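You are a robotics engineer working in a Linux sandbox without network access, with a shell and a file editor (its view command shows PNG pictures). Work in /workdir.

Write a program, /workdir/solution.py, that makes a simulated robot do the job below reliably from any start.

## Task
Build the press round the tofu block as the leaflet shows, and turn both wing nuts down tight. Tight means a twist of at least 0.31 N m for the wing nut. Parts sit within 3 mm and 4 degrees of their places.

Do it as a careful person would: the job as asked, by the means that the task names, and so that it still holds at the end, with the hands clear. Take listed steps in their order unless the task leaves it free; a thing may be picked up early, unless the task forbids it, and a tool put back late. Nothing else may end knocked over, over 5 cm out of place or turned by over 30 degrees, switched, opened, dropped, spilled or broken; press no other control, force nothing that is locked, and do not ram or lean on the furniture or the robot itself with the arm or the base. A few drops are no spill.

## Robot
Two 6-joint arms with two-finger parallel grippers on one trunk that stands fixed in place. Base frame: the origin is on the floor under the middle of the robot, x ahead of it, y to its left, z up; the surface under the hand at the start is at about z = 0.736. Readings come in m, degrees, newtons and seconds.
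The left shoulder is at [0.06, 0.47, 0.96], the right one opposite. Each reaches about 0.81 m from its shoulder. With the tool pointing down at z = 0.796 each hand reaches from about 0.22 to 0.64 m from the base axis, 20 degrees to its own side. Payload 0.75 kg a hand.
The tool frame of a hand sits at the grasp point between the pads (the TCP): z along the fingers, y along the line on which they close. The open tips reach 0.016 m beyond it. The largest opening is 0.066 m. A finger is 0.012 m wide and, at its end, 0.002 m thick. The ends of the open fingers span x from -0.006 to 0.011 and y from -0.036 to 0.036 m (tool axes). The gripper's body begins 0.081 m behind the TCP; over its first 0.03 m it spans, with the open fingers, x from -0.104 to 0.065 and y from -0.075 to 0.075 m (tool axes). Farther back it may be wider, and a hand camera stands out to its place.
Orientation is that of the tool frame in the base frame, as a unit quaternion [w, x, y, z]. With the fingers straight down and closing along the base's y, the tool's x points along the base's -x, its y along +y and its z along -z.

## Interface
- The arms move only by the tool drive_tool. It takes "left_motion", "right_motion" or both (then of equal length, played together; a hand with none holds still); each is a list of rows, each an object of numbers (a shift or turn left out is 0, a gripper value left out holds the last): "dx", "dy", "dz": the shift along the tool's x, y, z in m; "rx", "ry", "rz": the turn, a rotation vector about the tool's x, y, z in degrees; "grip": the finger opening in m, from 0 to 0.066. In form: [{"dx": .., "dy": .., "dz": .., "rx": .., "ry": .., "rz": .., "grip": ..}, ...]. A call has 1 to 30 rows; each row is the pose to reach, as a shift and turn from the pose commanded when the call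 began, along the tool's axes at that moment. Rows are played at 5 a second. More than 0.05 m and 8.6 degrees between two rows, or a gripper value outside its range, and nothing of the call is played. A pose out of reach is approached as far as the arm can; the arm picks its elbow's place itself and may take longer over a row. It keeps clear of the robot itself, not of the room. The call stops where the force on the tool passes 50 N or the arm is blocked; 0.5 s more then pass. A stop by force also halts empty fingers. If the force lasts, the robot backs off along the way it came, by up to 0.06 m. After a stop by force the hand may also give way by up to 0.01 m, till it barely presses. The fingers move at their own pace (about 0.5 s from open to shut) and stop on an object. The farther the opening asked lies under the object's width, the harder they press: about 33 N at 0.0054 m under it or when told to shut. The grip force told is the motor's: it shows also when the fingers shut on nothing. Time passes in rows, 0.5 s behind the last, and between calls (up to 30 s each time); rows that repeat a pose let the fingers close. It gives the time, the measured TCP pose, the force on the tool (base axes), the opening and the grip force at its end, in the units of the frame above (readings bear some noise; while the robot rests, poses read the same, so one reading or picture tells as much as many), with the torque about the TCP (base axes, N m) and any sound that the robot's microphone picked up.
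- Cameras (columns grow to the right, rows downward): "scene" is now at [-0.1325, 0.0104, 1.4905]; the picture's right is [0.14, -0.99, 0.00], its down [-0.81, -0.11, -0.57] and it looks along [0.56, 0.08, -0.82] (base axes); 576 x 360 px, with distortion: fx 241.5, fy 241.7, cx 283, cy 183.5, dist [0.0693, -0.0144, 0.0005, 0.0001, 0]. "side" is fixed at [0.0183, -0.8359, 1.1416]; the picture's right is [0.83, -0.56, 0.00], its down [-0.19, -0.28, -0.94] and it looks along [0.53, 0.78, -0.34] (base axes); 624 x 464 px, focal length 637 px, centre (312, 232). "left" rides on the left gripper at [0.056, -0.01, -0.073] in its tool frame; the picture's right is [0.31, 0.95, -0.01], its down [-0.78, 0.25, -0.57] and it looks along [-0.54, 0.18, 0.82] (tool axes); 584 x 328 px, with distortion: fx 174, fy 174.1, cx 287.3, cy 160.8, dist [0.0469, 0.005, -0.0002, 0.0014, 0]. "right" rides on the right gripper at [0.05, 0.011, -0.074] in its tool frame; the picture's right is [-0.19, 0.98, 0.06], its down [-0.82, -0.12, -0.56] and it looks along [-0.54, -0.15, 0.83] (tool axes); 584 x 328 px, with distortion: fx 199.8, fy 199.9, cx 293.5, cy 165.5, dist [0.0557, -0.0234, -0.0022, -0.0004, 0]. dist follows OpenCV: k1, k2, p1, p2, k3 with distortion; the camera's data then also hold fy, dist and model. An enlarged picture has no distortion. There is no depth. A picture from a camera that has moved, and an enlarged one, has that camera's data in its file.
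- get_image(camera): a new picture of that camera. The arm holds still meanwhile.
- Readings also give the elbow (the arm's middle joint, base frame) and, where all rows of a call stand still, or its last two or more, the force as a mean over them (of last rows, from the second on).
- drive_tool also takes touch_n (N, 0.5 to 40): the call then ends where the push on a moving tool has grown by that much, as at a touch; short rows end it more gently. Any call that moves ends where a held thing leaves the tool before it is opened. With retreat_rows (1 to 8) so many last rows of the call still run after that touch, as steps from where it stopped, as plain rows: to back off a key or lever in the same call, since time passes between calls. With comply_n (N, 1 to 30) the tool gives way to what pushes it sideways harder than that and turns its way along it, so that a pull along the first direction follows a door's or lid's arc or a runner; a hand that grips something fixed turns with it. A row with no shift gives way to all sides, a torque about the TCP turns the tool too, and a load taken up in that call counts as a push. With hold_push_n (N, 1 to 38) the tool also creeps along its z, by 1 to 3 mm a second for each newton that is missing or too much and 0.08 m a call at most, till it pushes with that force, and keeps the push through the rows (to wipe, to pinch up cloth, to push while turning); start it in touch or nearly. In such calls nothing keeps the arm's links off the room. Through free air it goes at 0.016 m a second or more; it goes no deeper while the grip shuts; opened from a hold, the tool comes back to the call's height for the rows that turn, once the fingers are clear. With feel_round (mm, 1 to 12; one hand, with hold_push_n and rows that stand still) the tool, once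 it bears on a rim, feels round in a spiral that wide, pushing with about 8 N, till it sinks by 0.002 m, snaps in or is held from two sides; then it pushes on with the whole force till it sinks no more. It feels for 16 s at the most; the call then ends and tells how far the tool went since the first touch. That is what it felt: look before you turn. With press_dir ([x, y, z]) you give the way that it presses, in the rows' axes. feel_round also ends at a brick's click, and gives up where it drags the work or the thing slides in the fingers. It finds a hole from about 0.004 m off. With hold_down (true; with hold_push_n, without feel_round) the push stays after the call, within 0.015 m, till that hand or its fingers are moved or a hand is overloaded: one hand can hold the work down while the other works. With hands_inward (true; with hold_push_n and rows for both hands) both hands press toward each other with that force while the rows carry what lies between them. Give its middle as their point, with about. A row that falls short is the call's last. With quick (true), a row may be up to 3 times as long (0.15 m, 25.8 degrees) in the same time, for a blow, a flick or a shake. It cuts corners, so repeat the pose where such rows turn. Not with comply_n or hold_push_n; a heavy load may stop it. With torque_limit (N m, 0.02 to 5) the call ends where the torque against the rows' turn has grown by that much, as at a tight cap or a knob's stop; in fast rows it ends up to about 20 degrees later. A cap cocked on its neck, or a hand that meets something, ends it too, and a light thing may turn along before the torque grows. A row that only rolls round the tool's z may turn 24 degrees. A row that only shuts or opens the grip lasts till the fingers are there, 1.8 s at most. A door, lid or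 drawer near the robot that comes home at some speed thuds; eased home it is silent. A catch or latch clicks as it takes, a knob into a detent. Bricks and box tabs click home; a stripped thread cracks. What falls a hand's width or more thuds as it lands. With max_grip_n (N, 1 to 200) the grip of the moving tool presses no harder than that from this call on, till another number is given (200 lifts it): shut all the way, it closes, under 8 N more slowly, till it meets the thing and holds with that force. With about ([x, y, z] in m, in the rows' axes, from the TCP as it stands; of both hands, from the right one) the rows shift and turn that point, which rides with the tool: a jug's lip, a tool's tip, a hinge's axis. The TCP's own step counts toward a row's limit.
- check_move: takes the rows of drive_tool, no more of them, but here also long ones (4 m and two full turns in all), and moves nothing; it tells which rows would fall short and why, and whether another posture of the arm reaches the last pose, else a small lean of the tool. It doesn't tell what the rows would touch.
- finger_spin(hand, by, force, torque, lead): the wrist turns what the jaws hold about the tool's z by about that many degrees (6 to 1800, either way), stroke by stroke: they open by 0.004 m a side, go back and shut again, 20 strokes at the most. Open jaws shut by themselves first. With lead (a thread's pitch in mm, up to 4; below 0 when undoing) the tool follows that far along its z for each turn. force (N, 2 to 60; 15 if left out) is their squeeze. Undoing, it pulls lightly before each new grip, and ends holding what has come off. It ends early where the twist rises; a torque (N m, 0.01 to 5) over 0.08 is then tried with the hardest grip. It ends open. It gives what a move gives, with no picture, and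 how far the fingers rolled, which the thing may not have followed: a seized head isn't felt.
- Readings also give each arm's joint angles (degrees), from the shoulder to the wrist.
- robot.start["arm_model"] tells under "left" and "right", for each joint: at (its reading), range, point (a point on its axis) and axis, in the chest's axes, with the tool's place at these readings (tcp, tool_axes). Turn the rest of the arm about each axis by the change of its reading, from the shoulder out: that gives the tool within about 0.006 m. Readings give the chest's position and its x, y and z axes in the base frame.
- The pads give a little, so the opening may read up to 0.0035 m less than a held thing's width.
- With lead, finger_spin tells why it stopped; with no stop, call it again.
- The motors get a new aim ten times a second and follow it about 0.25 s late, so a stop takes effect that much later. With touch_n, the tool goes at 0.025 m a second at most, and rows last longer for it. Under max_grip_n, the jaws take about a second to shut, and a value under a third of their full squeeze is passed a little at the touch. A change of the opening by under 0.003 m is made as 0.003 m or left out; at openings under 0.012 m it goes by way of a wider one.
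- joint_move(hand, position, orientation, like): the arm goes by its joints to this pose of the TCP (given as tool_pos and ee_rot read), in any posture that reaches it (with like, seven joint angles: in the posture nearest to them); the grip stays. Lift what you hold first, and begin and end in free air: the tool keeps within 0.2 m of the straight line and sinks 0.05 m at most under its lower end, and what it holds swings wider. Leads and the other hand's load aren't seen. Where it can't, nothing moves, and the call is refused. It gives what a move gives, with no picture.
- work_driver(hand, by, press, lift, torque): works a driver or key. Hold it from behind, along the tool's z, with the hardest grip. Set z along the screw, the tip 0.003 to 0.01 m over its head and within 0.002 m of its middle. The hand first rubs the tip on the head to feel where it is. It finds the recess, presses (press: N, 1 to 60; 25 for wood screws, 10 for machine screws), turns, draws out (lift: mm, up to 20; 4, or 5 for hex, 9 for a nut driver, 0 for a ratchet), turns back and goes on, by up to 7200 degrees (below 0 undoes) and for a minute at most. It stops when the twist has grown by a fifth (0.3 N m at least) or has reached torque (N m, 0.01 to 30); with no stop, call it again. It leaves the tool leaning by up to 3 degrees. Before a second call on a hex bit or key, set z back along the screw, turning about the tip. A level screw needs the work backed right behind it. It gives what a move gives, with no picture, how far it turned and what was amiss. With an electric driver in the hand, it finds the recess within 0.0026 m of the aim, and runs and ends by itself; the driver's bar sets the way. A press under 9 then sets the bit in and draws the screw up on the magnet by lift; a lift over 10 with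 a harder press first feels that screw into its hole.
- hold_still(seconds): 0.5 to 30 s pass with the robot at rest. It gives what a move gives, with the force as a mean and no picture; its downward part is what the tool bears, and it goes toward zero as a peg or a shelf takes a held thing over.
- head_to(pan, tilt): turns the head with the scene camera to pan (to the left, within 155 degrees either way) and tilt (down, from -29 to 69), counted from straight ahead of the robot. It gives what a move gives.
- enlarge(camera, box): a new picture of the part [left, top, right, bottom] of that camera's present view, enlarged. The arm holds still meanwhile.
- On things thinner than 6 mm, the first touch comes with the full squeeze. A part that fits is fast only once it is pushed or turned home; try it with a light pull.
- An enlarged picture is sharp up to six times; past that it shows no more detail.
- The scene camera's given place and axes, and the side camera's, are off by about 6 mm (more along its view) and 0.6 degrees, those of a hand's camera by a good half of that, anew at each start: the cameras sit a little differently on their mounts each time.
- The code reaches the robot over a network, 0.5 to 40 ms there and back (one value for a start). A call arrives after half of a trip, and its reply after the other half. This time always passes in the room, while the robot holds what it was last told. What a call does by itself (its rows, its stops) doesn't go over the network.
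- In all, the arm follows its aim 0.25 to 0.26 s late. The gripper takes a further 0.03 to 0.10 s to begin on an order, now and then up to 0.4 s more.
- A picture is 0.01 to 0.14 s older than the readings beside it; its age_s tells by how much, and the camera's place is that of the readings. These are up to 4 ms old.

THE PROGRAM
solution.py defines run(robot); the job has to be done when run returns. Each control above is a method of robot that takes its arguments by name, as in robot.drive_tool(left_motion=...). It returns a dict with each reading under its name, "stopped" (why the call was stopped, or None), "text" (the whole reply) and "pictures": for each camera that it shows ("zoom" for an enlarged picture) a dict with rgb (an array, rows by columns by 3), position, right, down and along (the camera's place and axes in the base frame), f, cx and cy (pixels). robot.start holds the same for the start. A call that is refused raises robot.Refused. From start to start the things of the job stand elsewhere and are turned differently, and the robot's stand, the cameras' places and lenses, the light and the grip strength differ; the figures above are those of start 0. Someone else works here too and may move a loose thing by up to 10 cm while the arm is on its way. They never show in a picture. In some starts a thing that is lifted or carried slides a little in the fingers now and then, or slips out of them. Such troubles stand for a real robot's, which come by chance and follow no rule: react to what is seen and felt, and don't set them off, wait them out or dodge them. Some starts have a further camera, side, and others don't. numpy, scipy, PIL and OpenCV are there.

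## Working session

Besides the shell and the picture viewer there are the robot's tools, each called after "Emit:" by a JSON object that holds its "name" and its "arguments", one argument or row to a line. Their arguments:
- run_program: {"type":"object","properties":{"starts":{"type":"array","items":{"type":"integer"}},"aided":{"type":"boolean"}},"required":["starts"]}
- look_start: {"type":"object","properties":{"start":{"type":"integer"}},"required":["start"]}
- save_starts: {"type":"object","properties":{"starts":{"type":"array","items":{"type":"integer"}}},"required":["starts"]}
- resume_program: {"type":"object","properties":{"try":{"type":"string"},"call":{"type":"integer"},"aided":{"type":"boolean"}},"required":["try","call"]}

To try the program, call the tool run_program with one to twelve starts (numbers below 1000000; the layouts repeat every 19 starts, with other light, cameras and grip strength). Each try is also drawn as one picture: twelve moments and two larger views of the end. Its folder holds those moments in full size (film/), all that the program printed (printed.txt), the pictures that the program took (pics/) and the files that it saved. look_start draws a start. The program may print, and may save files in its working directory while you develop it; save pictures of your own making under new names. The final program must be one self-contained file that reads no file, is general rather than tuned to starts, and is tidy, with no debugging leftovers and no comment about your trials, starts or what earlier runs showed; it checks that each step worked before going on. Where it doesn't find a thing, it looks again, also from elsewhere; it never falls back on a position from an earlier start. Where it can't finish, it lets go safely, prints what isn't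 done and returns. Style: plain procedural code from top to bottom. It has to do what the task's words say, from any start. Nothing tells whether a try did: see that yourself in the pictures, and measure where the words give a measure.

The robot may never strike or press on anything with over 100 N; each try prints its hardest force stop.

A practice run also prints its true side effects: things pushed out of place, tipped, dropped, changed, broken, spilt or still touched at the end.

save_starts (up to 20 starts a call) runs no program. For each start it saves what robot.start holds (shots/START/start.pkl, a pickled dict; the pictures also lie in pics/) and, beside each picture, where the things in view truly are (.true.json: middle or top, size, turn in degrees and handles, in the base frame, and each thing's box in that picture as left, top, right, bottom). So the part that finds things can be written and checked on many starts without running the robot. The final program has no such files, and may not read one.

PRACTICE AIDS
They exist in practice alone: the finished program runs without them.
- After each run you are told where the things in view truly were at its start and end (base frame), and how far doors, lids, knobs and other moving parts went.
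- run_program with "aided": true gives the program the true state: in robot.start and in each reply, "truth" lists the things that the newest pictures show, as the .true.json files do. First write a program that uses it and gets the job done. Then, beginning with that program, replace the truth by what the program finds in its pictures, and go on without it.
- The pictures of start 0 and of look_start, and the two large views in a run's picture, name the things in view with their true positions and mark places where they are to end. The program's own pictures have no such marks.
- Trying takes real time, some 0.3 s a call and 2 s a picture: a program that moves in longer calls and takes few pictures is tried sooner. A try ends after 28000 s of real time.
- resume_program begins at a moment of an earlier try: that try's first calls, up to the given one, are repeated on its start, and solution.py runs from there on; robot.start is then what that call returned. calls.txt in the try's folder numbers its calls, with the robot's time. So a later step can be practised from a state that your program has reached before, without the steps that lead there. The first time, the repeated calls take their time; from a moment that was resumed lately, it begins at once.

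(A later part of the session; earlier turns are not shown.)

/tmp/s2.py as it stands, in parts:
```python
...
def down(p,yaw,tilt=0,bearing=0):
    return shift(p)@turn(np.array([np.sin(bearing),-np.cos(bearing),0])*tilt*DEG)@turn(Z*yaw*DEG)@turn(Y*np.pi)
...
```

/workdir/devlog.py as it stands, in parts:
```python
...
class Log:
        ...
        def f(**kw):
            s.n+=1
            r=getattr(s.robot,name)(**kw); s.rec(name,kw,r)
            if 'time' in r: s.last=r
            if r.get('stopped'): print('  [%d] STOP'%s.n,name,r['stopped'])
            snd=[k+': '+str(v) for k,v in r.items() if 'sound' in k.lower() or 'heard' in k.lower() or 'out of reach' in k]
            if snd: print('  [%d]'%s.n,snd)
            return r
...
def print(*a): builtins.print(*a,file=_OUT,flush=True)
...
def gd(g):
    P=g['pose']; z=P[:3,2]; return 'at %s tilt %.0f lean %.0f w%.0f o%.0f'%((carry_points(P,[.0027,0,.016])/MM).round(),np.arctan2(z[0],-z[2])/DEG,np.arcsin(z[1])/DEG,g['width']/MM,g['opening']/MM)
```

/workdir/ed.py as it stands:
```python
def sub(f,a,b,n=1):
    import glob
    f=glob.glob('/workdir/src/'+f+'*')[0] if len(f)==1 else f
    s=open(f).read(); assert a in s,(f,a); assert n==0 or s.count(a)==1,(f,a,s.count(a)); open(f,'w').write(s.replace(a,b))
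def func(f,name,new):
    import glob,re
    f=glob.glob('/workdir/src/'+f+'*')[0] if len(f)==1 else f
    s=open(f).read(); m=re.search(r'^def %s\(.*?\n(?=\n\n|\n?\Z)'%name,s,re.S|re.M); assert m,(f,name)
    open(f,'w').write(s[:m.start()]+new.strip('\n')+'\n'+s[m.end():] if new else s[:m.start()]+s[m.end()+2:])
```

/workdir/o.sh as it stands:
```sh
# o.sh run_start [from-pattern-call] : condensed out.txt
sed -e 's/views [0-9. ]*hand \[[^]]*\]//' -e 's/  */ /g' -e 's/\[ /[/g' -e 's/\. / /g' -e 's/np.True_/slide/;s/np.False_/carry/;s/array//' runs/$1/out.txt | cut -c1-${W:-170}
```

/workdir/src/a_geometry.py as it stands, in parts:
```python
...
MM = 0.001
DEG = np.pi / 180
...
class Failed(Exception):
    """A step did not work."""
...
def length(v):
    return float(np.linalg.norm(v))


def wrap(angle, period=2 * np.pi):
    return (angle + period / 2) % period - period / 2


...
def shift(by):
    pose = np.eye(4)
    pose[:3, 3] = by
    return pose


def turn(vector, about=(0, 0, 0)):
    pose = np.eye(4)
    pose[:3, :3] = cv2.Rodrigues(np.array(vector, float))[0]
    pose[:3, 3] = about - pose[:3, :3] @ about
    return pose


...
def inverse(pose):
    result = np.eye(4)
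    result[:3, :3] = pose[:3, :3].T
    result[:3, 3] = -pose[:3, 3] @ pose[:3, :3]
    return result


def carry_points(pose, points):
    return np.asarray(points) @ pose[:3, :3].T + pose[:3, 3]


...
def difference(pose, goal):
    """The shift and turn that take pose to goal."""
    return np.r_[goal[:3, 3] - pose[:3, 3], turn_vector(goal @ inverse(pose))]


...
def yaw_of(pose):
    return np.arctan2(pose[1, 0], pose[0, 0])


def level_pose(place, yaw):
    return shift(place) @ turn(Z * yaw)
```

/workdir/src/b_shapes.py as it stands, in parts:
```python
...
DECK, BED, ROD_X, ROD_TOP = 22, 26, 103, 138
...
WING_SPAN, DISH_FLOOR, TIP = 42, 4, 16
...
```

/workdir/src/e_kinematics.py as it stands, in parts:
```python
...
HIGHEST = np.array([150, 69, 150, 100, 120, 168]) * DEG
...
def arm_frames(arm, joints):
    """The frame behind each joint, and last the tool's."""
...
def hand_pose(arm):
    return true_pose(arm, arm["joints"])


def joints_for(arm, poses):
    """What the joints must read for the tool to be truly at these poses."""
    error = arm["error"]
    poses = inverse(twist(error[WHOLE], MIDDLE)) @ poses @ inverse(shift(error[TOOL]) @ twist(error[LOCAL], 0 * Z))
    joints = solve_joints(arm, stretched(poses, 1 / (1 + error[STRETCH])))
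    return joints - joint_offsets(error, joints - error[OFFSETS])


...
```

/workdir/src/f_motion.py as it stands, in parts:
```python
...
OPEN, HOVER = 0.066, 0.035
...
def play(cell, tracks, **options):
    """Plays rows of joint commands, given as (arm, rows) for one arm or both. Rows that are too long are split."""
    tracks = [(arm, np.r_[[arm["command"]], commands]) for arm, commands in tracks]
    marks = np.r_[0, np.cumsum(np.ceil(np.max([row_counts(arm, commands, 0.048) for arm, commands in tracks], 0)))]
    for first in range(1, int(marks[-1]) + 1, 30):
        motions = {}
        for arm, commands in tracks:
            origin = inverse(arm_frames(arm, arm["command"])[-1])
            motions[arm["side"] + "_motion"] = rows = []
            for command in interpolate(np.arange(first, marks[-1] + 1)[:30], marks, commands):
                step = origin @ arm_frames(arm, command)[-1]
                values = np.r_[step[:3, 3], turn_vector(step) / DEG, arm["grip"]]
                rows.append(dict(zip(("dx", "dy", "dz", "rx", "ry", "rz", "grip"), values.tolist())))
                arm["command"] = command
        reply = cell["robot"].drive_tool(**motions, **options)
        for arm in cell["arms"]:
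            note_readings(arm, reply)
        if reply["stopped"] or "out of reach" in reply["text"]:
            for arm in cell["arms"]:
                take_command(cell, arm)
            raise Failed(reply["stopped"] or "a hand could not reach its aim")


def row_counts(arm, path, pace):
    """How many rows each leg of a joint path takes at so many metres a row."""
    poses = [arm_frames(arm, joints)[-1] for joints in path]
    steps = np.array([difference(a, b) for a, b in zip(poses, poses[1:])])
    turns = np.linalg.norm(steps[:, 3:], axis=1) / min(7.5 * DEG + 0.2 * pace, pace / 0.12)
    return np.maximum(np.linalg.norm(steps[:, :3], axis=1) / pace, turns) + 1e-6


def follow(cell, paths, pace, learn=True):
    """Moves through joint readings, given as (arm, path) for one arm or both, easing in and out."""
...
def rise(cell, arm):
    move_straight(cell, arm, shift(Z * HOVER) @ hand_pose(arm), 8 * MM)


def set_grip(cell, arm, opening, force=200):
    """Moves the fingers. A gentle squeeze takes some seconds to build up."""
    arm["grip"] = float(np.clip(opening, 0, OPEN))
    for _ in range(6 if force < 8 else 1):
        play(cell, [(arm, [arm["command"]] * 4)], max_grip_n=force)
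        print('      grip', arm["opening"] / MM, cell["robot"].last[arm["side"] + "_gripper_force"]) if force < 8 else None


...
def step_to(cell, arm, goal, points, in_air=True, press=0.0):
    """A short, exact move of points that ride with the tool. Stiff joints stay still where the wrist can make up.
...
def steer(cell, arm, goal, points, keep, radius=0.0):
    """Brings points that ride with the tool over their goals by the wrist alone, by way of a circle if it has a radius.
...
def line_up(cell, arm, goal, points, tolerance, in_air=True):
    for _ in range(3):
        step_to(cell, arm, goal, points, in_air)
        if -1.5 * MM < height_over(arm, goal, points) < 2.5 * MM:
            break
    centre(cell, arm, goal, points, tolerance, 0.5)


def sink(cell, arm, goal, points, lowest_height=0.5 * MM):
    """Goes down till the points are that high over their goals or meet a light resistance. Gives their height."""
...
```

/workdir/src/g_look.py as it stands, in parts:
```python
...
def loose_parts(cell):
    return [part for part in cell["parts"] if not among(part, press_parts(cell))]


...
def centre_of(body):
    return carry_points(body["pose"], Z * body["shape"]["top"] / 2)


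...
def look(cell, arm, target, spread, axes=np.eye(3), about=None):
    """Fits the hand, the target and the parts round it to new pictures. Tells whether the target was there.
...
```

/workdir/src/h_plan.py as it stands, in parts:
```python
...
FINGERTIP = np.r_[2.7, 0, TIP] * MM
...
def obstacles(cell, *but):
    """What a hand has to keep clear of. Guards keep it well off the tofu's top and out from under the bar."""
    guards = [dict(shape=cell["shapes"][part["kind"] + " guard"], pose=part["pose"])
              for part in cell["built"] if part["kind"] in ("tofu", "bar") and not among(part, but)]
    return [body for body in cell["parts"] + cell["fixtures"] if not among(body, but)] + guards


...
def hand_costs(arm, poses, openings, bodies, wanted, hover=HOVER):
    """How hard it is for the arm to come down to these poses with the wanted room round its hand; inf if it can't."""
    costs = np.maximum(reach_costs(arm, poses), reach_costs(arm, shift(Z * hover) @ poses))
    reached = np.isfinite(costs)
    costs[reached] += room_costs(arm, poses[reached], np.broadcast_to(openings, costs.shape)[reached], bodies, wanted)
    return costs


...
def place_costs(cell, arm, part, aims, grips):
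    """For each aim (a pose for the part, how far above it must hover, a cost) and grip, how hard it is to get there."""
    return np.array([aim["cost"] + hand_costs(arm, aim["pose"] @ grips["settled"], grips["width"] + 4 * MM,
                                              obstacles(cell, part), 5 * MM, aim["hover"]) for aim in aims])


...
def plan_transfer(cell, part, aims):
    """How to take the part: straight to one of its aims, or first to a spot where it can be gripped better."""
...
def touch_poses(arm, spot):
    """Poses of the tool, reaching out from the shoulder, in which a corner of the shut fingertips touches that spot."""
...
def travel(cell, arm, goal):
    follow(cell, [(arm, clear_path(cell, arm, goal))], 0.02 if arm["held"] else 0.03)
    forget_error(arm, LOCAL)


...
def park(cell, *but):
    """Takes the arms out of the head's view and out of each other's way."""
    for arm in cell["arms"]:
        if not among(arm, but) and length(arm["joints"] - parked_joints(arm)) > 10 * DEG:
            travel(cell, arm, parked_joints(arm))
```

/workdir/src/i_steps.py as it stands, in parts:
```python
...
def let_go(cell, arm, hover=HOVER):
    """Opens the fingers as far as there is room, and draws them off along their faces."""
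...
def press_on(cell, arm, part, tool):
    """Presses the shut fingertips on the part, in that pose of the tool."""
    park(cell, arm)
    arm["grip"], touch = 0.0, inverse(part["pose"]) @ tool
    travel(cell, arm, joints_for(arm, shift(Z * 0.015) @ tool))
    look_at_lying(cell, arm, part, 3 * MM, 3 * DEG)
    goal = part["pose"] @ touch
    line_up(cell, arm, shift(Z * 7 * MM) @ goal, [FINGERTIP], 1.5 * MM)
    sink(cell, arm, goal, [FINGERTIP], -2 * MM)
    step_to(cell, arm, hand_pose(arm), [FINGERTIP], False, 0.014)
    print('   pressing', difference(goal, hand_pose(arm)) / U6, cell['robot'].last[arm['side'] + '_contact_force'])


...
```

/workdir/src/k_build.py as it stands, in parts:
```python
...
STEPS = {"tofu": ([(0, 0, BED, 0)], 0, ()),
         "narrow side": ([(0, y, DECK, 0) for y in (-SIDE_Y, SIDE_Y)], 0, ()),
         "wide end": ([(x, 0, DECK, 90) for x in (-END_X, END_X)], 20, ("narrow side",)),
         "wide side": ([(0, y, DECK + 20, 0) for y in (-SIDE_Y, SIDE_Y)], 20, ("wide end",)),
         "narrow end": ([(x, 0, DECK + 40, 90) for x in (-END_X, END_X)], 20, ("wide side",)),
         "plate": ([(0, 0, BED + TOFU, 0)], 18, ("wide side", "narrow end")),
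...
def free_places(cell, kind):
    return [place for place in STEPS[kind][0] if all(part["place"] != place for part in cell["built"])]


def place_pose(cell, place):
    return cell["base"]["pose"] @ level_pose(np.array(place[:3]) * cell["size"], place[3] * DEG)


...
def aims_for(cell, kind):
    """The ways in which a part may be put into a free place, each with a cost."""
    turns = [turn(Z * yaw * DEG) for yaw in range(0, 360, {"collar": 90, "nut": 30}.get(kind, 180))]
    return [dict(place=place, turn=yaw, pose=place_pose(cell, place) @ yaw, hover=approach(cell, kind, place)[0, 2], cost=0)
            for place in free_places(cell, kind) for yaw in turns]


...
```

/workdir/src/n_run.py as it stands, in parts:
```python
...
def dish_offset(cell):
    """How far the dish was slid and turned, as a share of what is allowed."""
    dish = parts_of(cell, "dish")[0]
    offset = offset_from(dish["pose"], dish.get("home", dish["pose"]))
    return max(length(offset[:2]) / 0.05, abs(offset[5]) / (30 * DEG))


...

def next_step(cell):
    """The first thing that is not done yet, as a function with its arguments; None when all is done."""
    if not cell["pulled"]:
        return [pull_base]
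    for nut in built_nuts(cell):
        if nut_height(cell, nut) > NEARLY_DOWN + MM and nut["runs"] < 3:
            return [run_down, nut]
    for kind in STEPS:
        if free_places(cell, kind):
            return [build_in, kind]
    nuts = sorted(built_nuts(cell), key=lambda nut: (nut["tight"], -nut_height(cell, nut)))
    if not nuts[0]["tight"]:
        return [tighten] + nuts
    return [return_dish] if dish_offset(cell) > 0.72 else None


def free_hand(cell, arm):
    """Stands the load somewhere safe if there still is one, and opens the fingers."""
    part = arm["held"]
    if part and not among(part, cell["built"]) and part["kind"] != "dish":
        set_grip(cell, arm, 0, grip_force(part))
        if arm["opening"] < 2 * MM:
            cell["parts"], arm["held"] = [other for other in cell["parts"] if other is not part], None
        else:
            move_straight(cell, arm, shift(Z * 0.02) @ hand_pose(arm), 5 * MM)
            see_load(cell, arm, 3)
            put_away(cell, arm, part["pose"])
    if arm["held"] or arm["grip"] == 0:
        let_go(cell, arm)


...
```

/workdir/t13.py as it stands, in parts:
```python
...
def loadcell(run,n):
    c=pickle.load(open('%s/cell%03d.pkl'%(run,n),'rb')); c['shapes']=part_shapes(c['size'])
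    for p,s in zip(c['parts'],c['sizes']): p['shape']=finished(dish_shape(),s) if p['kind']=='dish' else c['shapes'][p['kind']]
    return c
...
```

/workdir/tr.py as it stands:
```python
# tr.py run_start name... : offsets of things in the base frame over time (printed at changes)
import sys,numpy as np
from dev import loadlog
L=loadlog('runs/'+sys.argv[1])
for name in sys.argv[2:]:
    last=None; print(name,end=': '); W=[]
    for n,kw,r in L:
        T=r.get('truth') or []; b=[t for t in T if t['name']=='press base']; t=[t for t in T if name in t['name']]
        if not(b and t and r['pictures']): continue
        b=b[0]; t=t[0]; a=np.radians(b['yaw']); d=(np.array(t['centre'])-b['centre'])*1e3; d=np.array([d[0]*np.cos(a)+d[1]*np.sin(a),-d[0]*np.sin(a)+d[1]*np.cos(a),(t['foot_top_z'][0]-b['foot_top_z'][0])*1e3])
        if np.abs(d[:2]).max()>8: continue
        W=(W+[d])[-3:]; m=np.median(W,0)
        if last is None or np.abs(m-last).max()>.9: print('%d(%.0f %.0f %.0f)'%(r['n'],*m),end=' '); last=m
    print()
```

```bash
cd /workdir
cat > src/l_nuts.py <<'E'
# ---------------------------------------------------------------- the wing nuts
# Both nuts are run down together and without delay, for under a slanting bar the tofu and the plate creep aside.
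# The hands hold the wing tips and keep the same heading, so that they don't meet. Where the fingers slide off before
# a nut is tight, they push its wings round while the other hand holds the base.

TIGHT = 0.31
WANTED_TWIST = 1.42 * TIGHT
PITCH, NEARLY_DOWN = 1.25 * MM, 0.9 * MM


def built_nuts(cell):
    return [part for part in cell["built"] if part["kind"] == "nut"]


def nut_height(cell, nut):
    return (nut["pose"] - place_pose(cell, nut["place"]))[2, 3]


def heading_of(joints):
    return joints[5] - joints[0]


def wing_grip(nut):
    return nut["pose"] @ level_pose(Z * (TIP + 8) * MM, 90 * DEG) @ turn(Y * np.pi)


def wing_heading(nut):
    """The heading, between those at which a stroke begins and ends, at which the hand closes on the wing tips."""
    return wrap(heading_of(joints_for(nut["arm"], wing_grip(nut))) + 12 * DEG, np.pi) - 12 * DEG


def round_nut(nut, heading):
    return wing_grip(nut) @ turn(Z * (heading - heading_of(joints_for(nut["arm"], wing_grip(nut)))))


def roll(cell, nuts, heading, pace=16 * DEG, **options):
    """Rolls the nuts' hands to that heading; a nut that is held turns along. Tells whether they got there."""
    arms = [nut["arm"] for nut in nuts]
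    before = [arm["joints"][5] for arm in arms]
    turns = [(heading - heading_of(arm["command"])) * np.eye(6)[5] for arm in arms]
    shares = np.linspace(0, 1, int(np.abs(turns).max() / pace) + 2)[1:, None]
    try:
        play(cell, [(arm, arm["command"] + shares * whole) for arm, whole in zip(arms, turns)], **options)
        arrived = True
    except Failed:
        arrived = False
    for nut, arm, first in zip(nuts, arms, before):
        turned = (arm["joints"][5] - first) * (arm["grip"] == 0)
        nut["pose"] = nut["pose"] @ level_pose(-Z * PITCH * turned / (2 * np.pi), -turned)
    return arrived


def start_nut(cell, arm, aim):
    """Sets the nut on the tip of its rod and turns it nearly once round. Tells whether it went over the tip."""
    nut, middle = arm["held"], [arm["hold"][:3, 3]]
    nut.update(place=aim["place"], arm=arm, seated=False, tight=False)
    headings = heading_of(arm["command"]) + np.linspace(0, HIGHEST[5] - arm["command"][5], 5)
    for heading in [*headings[1:], None]:
        seat = level_pose(place_pose(cell, nut["place"])[:3, 3], yaw_of(hand_pose(arm) @ arm["hold"]))
        goal = seat @ inverse(arm["hold"])
        height = sink(cell, arm, goal, middle, 5 * MM)
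        print('   start', height / MM)
        if heading is not None:
            steer(cell, arm, goal, middle, 0, 1.2 * MM * (height > 8.5 * cell["size"]))
            roll(cell, [nut], heading, 8 * DEG)
    if height > 8.5 * cell["size"]:
        step_to(cell, arm, shift(Z * 0.02) @ goal, middle)
        roll(cell, [nut], headings[0])
        return False
    set_grip(cell, arm, OPEN)
    arm["held"], nut["pose"] = None, shift(Z * 6.5 * MM) @ seat
    look_at_nut(cell, nut)
    rise(cell, arm)
    return True


def look_at_nut(cell, nut, trust=1.0):
    """Sees how the nut is turned, and corrects its height by that share of what shows."""
    axis, height = place_pose(cell, nut["place"])[:2, 3], nut["pose"][2, 3]
    for yaw in yaw_of(nut["pose"]) + np.r_[0, 45, -45, 90] * DEG:
        nut["pose"] = level_pose(np.r_[axis, height], yaw)
        if look(cell, nut["arm"], nut, [0.3 * MM, 0.3 * MM, 1.5 * MM, 0, 0, 6 * DEG]) and nut["match"] > 0.72:
            print('   NUT h %.2f' % (nut_height(cell, nut) / MM), nut['arm']['side'], 'base', cell["base"]["pose"][:2, 3] / MM, '%.1f' % (yaw_of(cell["base"]["pose"]) / DEG))
            nut["pose"] = shift(Z * (1 - trust) * (height - nut["pose"][2, 3])) @ nut["pose"]
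            return
    raise Failed("a nut is not on its rod")


def centre_on(cell, nut):
    arm = nut["arm"]
    line_up(cell, arm, round_nut(nut, heading_of(arm["joints"])), [Z * 0.01], 0.7 * MM, False)


def reach_nut(cell, nut):
    """Brings the open fingers round the nut, and feels what twist it takes to roll the hand by itself."""
    arm = nut["arm"]
    arm["grip"] = OPEN
    travel(cell, arm, joints_for(arm, shift(Z * HOVER) @ round_nut(nut, 0)))
    look_at_nut(cell, nut)
    line_up(cell, arm, shift(Z * 4 * MM) @ round_nut(nut, 0), [FINGERTIP], 2 * MM)
    centre_on(cell, nut)
    nut["friction"] = 0
    for heading in np.r_[4, 5, 6, 7] * DEG:
        roll(cell, [nut], heading)
        nut["friction"] -= arm["twist"] / 4


def wind_up(cell, nut, most):
    """Rolls on in small steps, by that angle at the most, till the nut is tight. Lets go of it if it is seated."""
    arm, met = nut["arm"], 0
    last = heading_of(arm["command"]) + most
    log = []
    while met < WANTED_TWIST and heading_of(arm["command"]) < last:
        roll(cell, [nut], heading_of(arm["command"]) + (1 if met < 0.15 else 0.5) * DEG)
        met = max(met, -arm["twist"] - nut["friction"])
        log.append('%.1f:%.2f' % ((heading_of(arm["joints"]) - last + most) / DEG, -arm["twist"] - nut["friction"]))
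    slid_off = arm["grip"] == 0 and arm["opening"] < 0.8 * WING_SPAN * cell["size"]
    nut.update(seated=met > 0.2 or slid_off, tight=met >= WANTED_TWIST)
    print('   WIND', arm['side'], 'fr %.2f op %.1f' % (nut["friction"], arm["opening"] / MM), *log, nut['seated'], nut['tight'])
    if nut["seated"] or arm["grip"] > 0:
        set_grip(cell, arm, OPEN)


def turn_nuts(cell, nuts, heading):
    """Turns the nuts that are held on to that heading, slowly where they may seat. What seats is wound up."""
    for _ in range(4):
        held = [nut for nut in nuts if nut["arm"]["grip"] == 0]
        slowly = any(nut_height(cell, nut) < NEARLY_DOWN for nut in held)
        if roll(cell, nuts, heading, (3.1 if slowly else 16) * DEG, torque_limit=0.16 if slowly else 0.3):
            return
        for nut in held:
            wind_up(cell, nut, 6 * DEG)
    raise Failed("the hands can't turn the nuts")


def run_down(cell, nuts):
    """Turns both nuts by half a turn at a time till they are seated. The lower one waits for the other."""
    park(cell)
    for nut in nuts:
        reach_nut(cell, nut)
    for _ in range(26):
        free = [nut for nut in nuts if not nut["seated"]]
        if not free:
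            break
        roll(cell, nuts, -90 * DEG)
        for nut in free:
            if nut_height(cell, nut) > NEARLY_DOWN:
                look_at_nut(cell, nut, 0.4)
                centre_on(cell, nut)
        highest = max(nut_height(cell, nut) for nut in free)
        print('  STROKE t%.0f' % cell['robot'].last['time'], *['%.2f' % (nut_height(cell, n) / MM) for n in nuts])
        for nut in sorted((nut for nut in free if nut_height(cell, nut) > highest - 0.27 * PITCH), key=wing_heading):
            if abs(wing_heading(nut) - heading_of(nut["arm"]["joints"])) > 5 * DEG:
                turn_nuts(cell, nuts, wing_heading(nut))
            set_grip(cell, nut["arm"], 0)
            if abs(nut["arm"]["opening"] - WING_SPAN * cell["size"]) > 5 * MM:
                raise Failed("the fingers missed a nut's wings")
        turn_nuts(cell, nuts, 90 * DEG)
        for nut in nuts:
            nut["arm"]["grip"] = OPEN
        play(cell, [(nut["arm"], [nut["arm"]["command"]] * 3) for nut in nuts])
    roll(cell, nuts, 0)
    for nut in nuts:
        rise(cell, nut["arm"])
    if free:
        raise Failed("a nut does not run down")


def push_tight(cell, nut, other):
    """Pushes the wings of a seated nut round with the fingers' edges, while the other hand holds the base down."""
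    base, helper, x = cell["base"], other["arm"], 1.08 * other["place"][0]
    corners = carry_points(base["pose"], np.array([(x, y, DECK) for y in (-57, 57)]) * cell["size"])
    tools = np.concatenate([touch_poses(helper, corner) for corner in corners])
    costs = hand_costs(helper, tools, 0.0, obstacles(cell, base), 0.015)
    if not np.isfinite(costs.min()):
        raise Failed("the base can't be held")
    press_on(cell, helper, base, tools[costs.argmin()])
    reach_nut(cell, nut)
    waist = nut["arm"]["joints"][0]
    roll(cell, [nut], wrap(wing_heading(nut) - 54 * DEG + waist, np.pi) - waist)
    centre_on(cell, nut)
    set_grip(cell, nut["arm"], 24 * cell["size"])
    wind_up(cell, nut, 36 * DEG)
    for arm in (nut["arm"], helper):
        rise(cell, arm)


E
cat > /tmp/e.py <<'E'
from ed import *
func('f','row_counts','''
def row_counts(arm, path, pace):
    """How many rows each leg of a joint path takes at so many metres a row. A hand that only rolls may go faster."""
    poses = [arm_frames(arm, joints)[-1] for joints in path]
    steps = np.array([difference(a, b) for a, b in zip(poses, poses[1:])])
    fastest = 7.5 * DEG + 0.2 * pace if np.ptp(path[:, :5], axis=0).any() else 20 * DEG
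    turns = np.linalg.norm(steps[:, 3:], axis=1) / min(fastest, pace / 0.12)
    return np.maximum(np.linalg.norm(steps[:, :3], axis=1) / pace, turns) + 1e-6
''')
func('n','next_step','''
def next_step(cell):
    """The first thing that is not done yet, as a function with its arguments; None when all is done."""
    nuts = sorted(built_nuts(cell), key=lambda nut: nut["tight"])
    if not cell["pulled"]:
        return [pull_base]
    for kind in STEPS:
        if free_places(cell, kind):
            return [build_in, kind]
    if dish_offset(cell) > 0.72:
        return [return_dish]
    if not all(nut["seated"] for nut in nuts):
        return [run_down, nuts]
    return None if nuts[0]["tight"] else [push_tight] + nuts
''')
sub('n','''    if arm["held"] or arm["grip"] == 0:
        let_go(cell, arm)''','''    if any(length(centre_of(nut) - hand_pose(arm)[:3, 3]) < 0.025 for nut in built_nuts(cell)):
        set_grip(cell, arm, OPEN)
        rise(cell, arm)
    elif arm["held"] or arm["grip"] == 0:
        let_go(cell, arm)''')
sub('i','step_to(cell, arm, hand_pose(arm), [FINGERTIP], False, 0.014)','step_to(cell, arm, hand_pose(arm), [FINGERTIP], False, 0.027 * length((goal[:3, 3] - arm["shoulder"])[:2]) ** 2)')
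E
PYTHONPATH=$PYTHONPATH:/workdir python /tmp/e.py
cat > /tmp/q.py <<'E'
from t13 import *
import glob
run='runs/025_start27'; ns=sorted(int(f.split('cell')[1][:-4]) for f in glob.glob(run+'/cell*.pkl')); print(ns)
cell=loadcell(run,[n for n in ns if n<430][-1]); part=[p for p in loose_parts(cell) if p['kind']=='narrow end'][0]
aims=aims_for(cell,'narrow end'); plan=plan_transfer(cell,part,aims); arm=plan['arm']; g=plan['grip']; print(plan['cost'],gd(g),aims[0]['place'])
for a in aims:
    for h in (0,a['hover']): print(joints_for(arm,shift(Z*h)@a['pose']@g['settled'])/DEG)
print(place_costs(cell,arm,part,aims,dict(settled=g['settled'][None],width=g['width'])).ravel())
E
PYTHONPATH=$PYTHONPATH:/workdir python /tmp/q.py; W=140 ./o.sh 025_start23 | grep "PLAN plate\|review.*plate\|pressing" | head -20
```

```text
[32, 68, 127, 166, 201, 246, 291, 333, 378, 418, 592]
1.6212291613124254 at [-10.   0.  11.] tilt 24 lean -0 w12 o38 (67, 0, 62, 90)
[ 52.18  75.09  11.55  19.46 107.37  60.72]
[ 52.19  71.71  11.55  19.87 110.54  61.96]
[ 69.56  48.13  64.8  -26.64  61.15 -94.22]
[ 69.57  45.04  63.01 -25.59  65.55 -96.57]
[ inf 0.25]
PLAN plate 11.0 right DRAG 
 pressing [-1 -0.6 0.6 -0.1 0.1 -0.1] [-7.4, -1.2, 4.1]
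 review plate 0.24 [0 0 0.] LOST nut 0.38 [-3.1 -2.4 1 ] dish 1.00 [-1.5 0.9 -0.1]
PLAN plate 11.0 right DRAG 
 pressing [1.3 0.2 0.1 -0.1 -0.1 0.3] [0.5, 0.5, 8.2]
 review plate 0.10 [0 0 0.] LOST
PLAN plate 11.0 right DRAG 
 pressing [1.3 0.6 0.3 -0.6 -0.5 -0.1] [-6.7, -2.1, 10.8]
 review nut 0.97 [3.4 -6.1 -9.1] plate 0.14 [0 0 0.] LOST
PLAN plate 11.0 right DRAG 
 pressing [1.9 0.4 0.4 0.1 -0.3 0.3] [-5.0, -0.9, 8.4]
 review plate 0.33 [0 0 0.] LOST
PLAN plate 11.0 right DRAG 
 pressing [2.4 0.6 0.1 0 -0.7 0.1] [-7.9, -2.2, 10.2]
 review plate 0.27 [0 0 0.] LOST
PLAN plate 11.0 right DRAG 
 pressing [1.4 0.7 0.1 -0.4 -1 0.2] [-8.1, -2.3, 10.8]
 review nut 0.60 [-3.1 -2.4 0.8] plate 0.33 [0 0 0.] LOST
PLAN plate 11.0 right DRAG 
 pressing [3 1.2 0 -0.7 -1 0.3] [-2.7, -1.1, 7.6]
```

```bash
cd /workdir; ls; wc -l src/*.py
```

```text
ba.py
build.py
dev.py
devlog.py
ed.py
jd.py
jl.py
lint.py
m.py
mont.py
nl.sh
o.sh
pics
runs
shots
sim.py
solution.py
src
start0
t1.py
t10.py
t11.py
t12.py
t13.py
t14.py
t15.py
t16.py
t17.py
t2.py
t3.py
t4.py
t5.py
t6.py
t7.py
t8.py
t9.py
tr.py
   103 src/a_geometry.py
   233 src/b_shapes.py
   287 src/c_vision.py
    74 src/d_search.py
   100 src/e_kinematics.py
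   210 src/f_motion.py
   301 src/g_look.py
   277 src/h_plan.py
   157 src/i_steps.py
    64 src/j_base.py
   237 src/k_build.py
   187 src/l_nuts.py
    83 src/n_run.py
  2313 total
```

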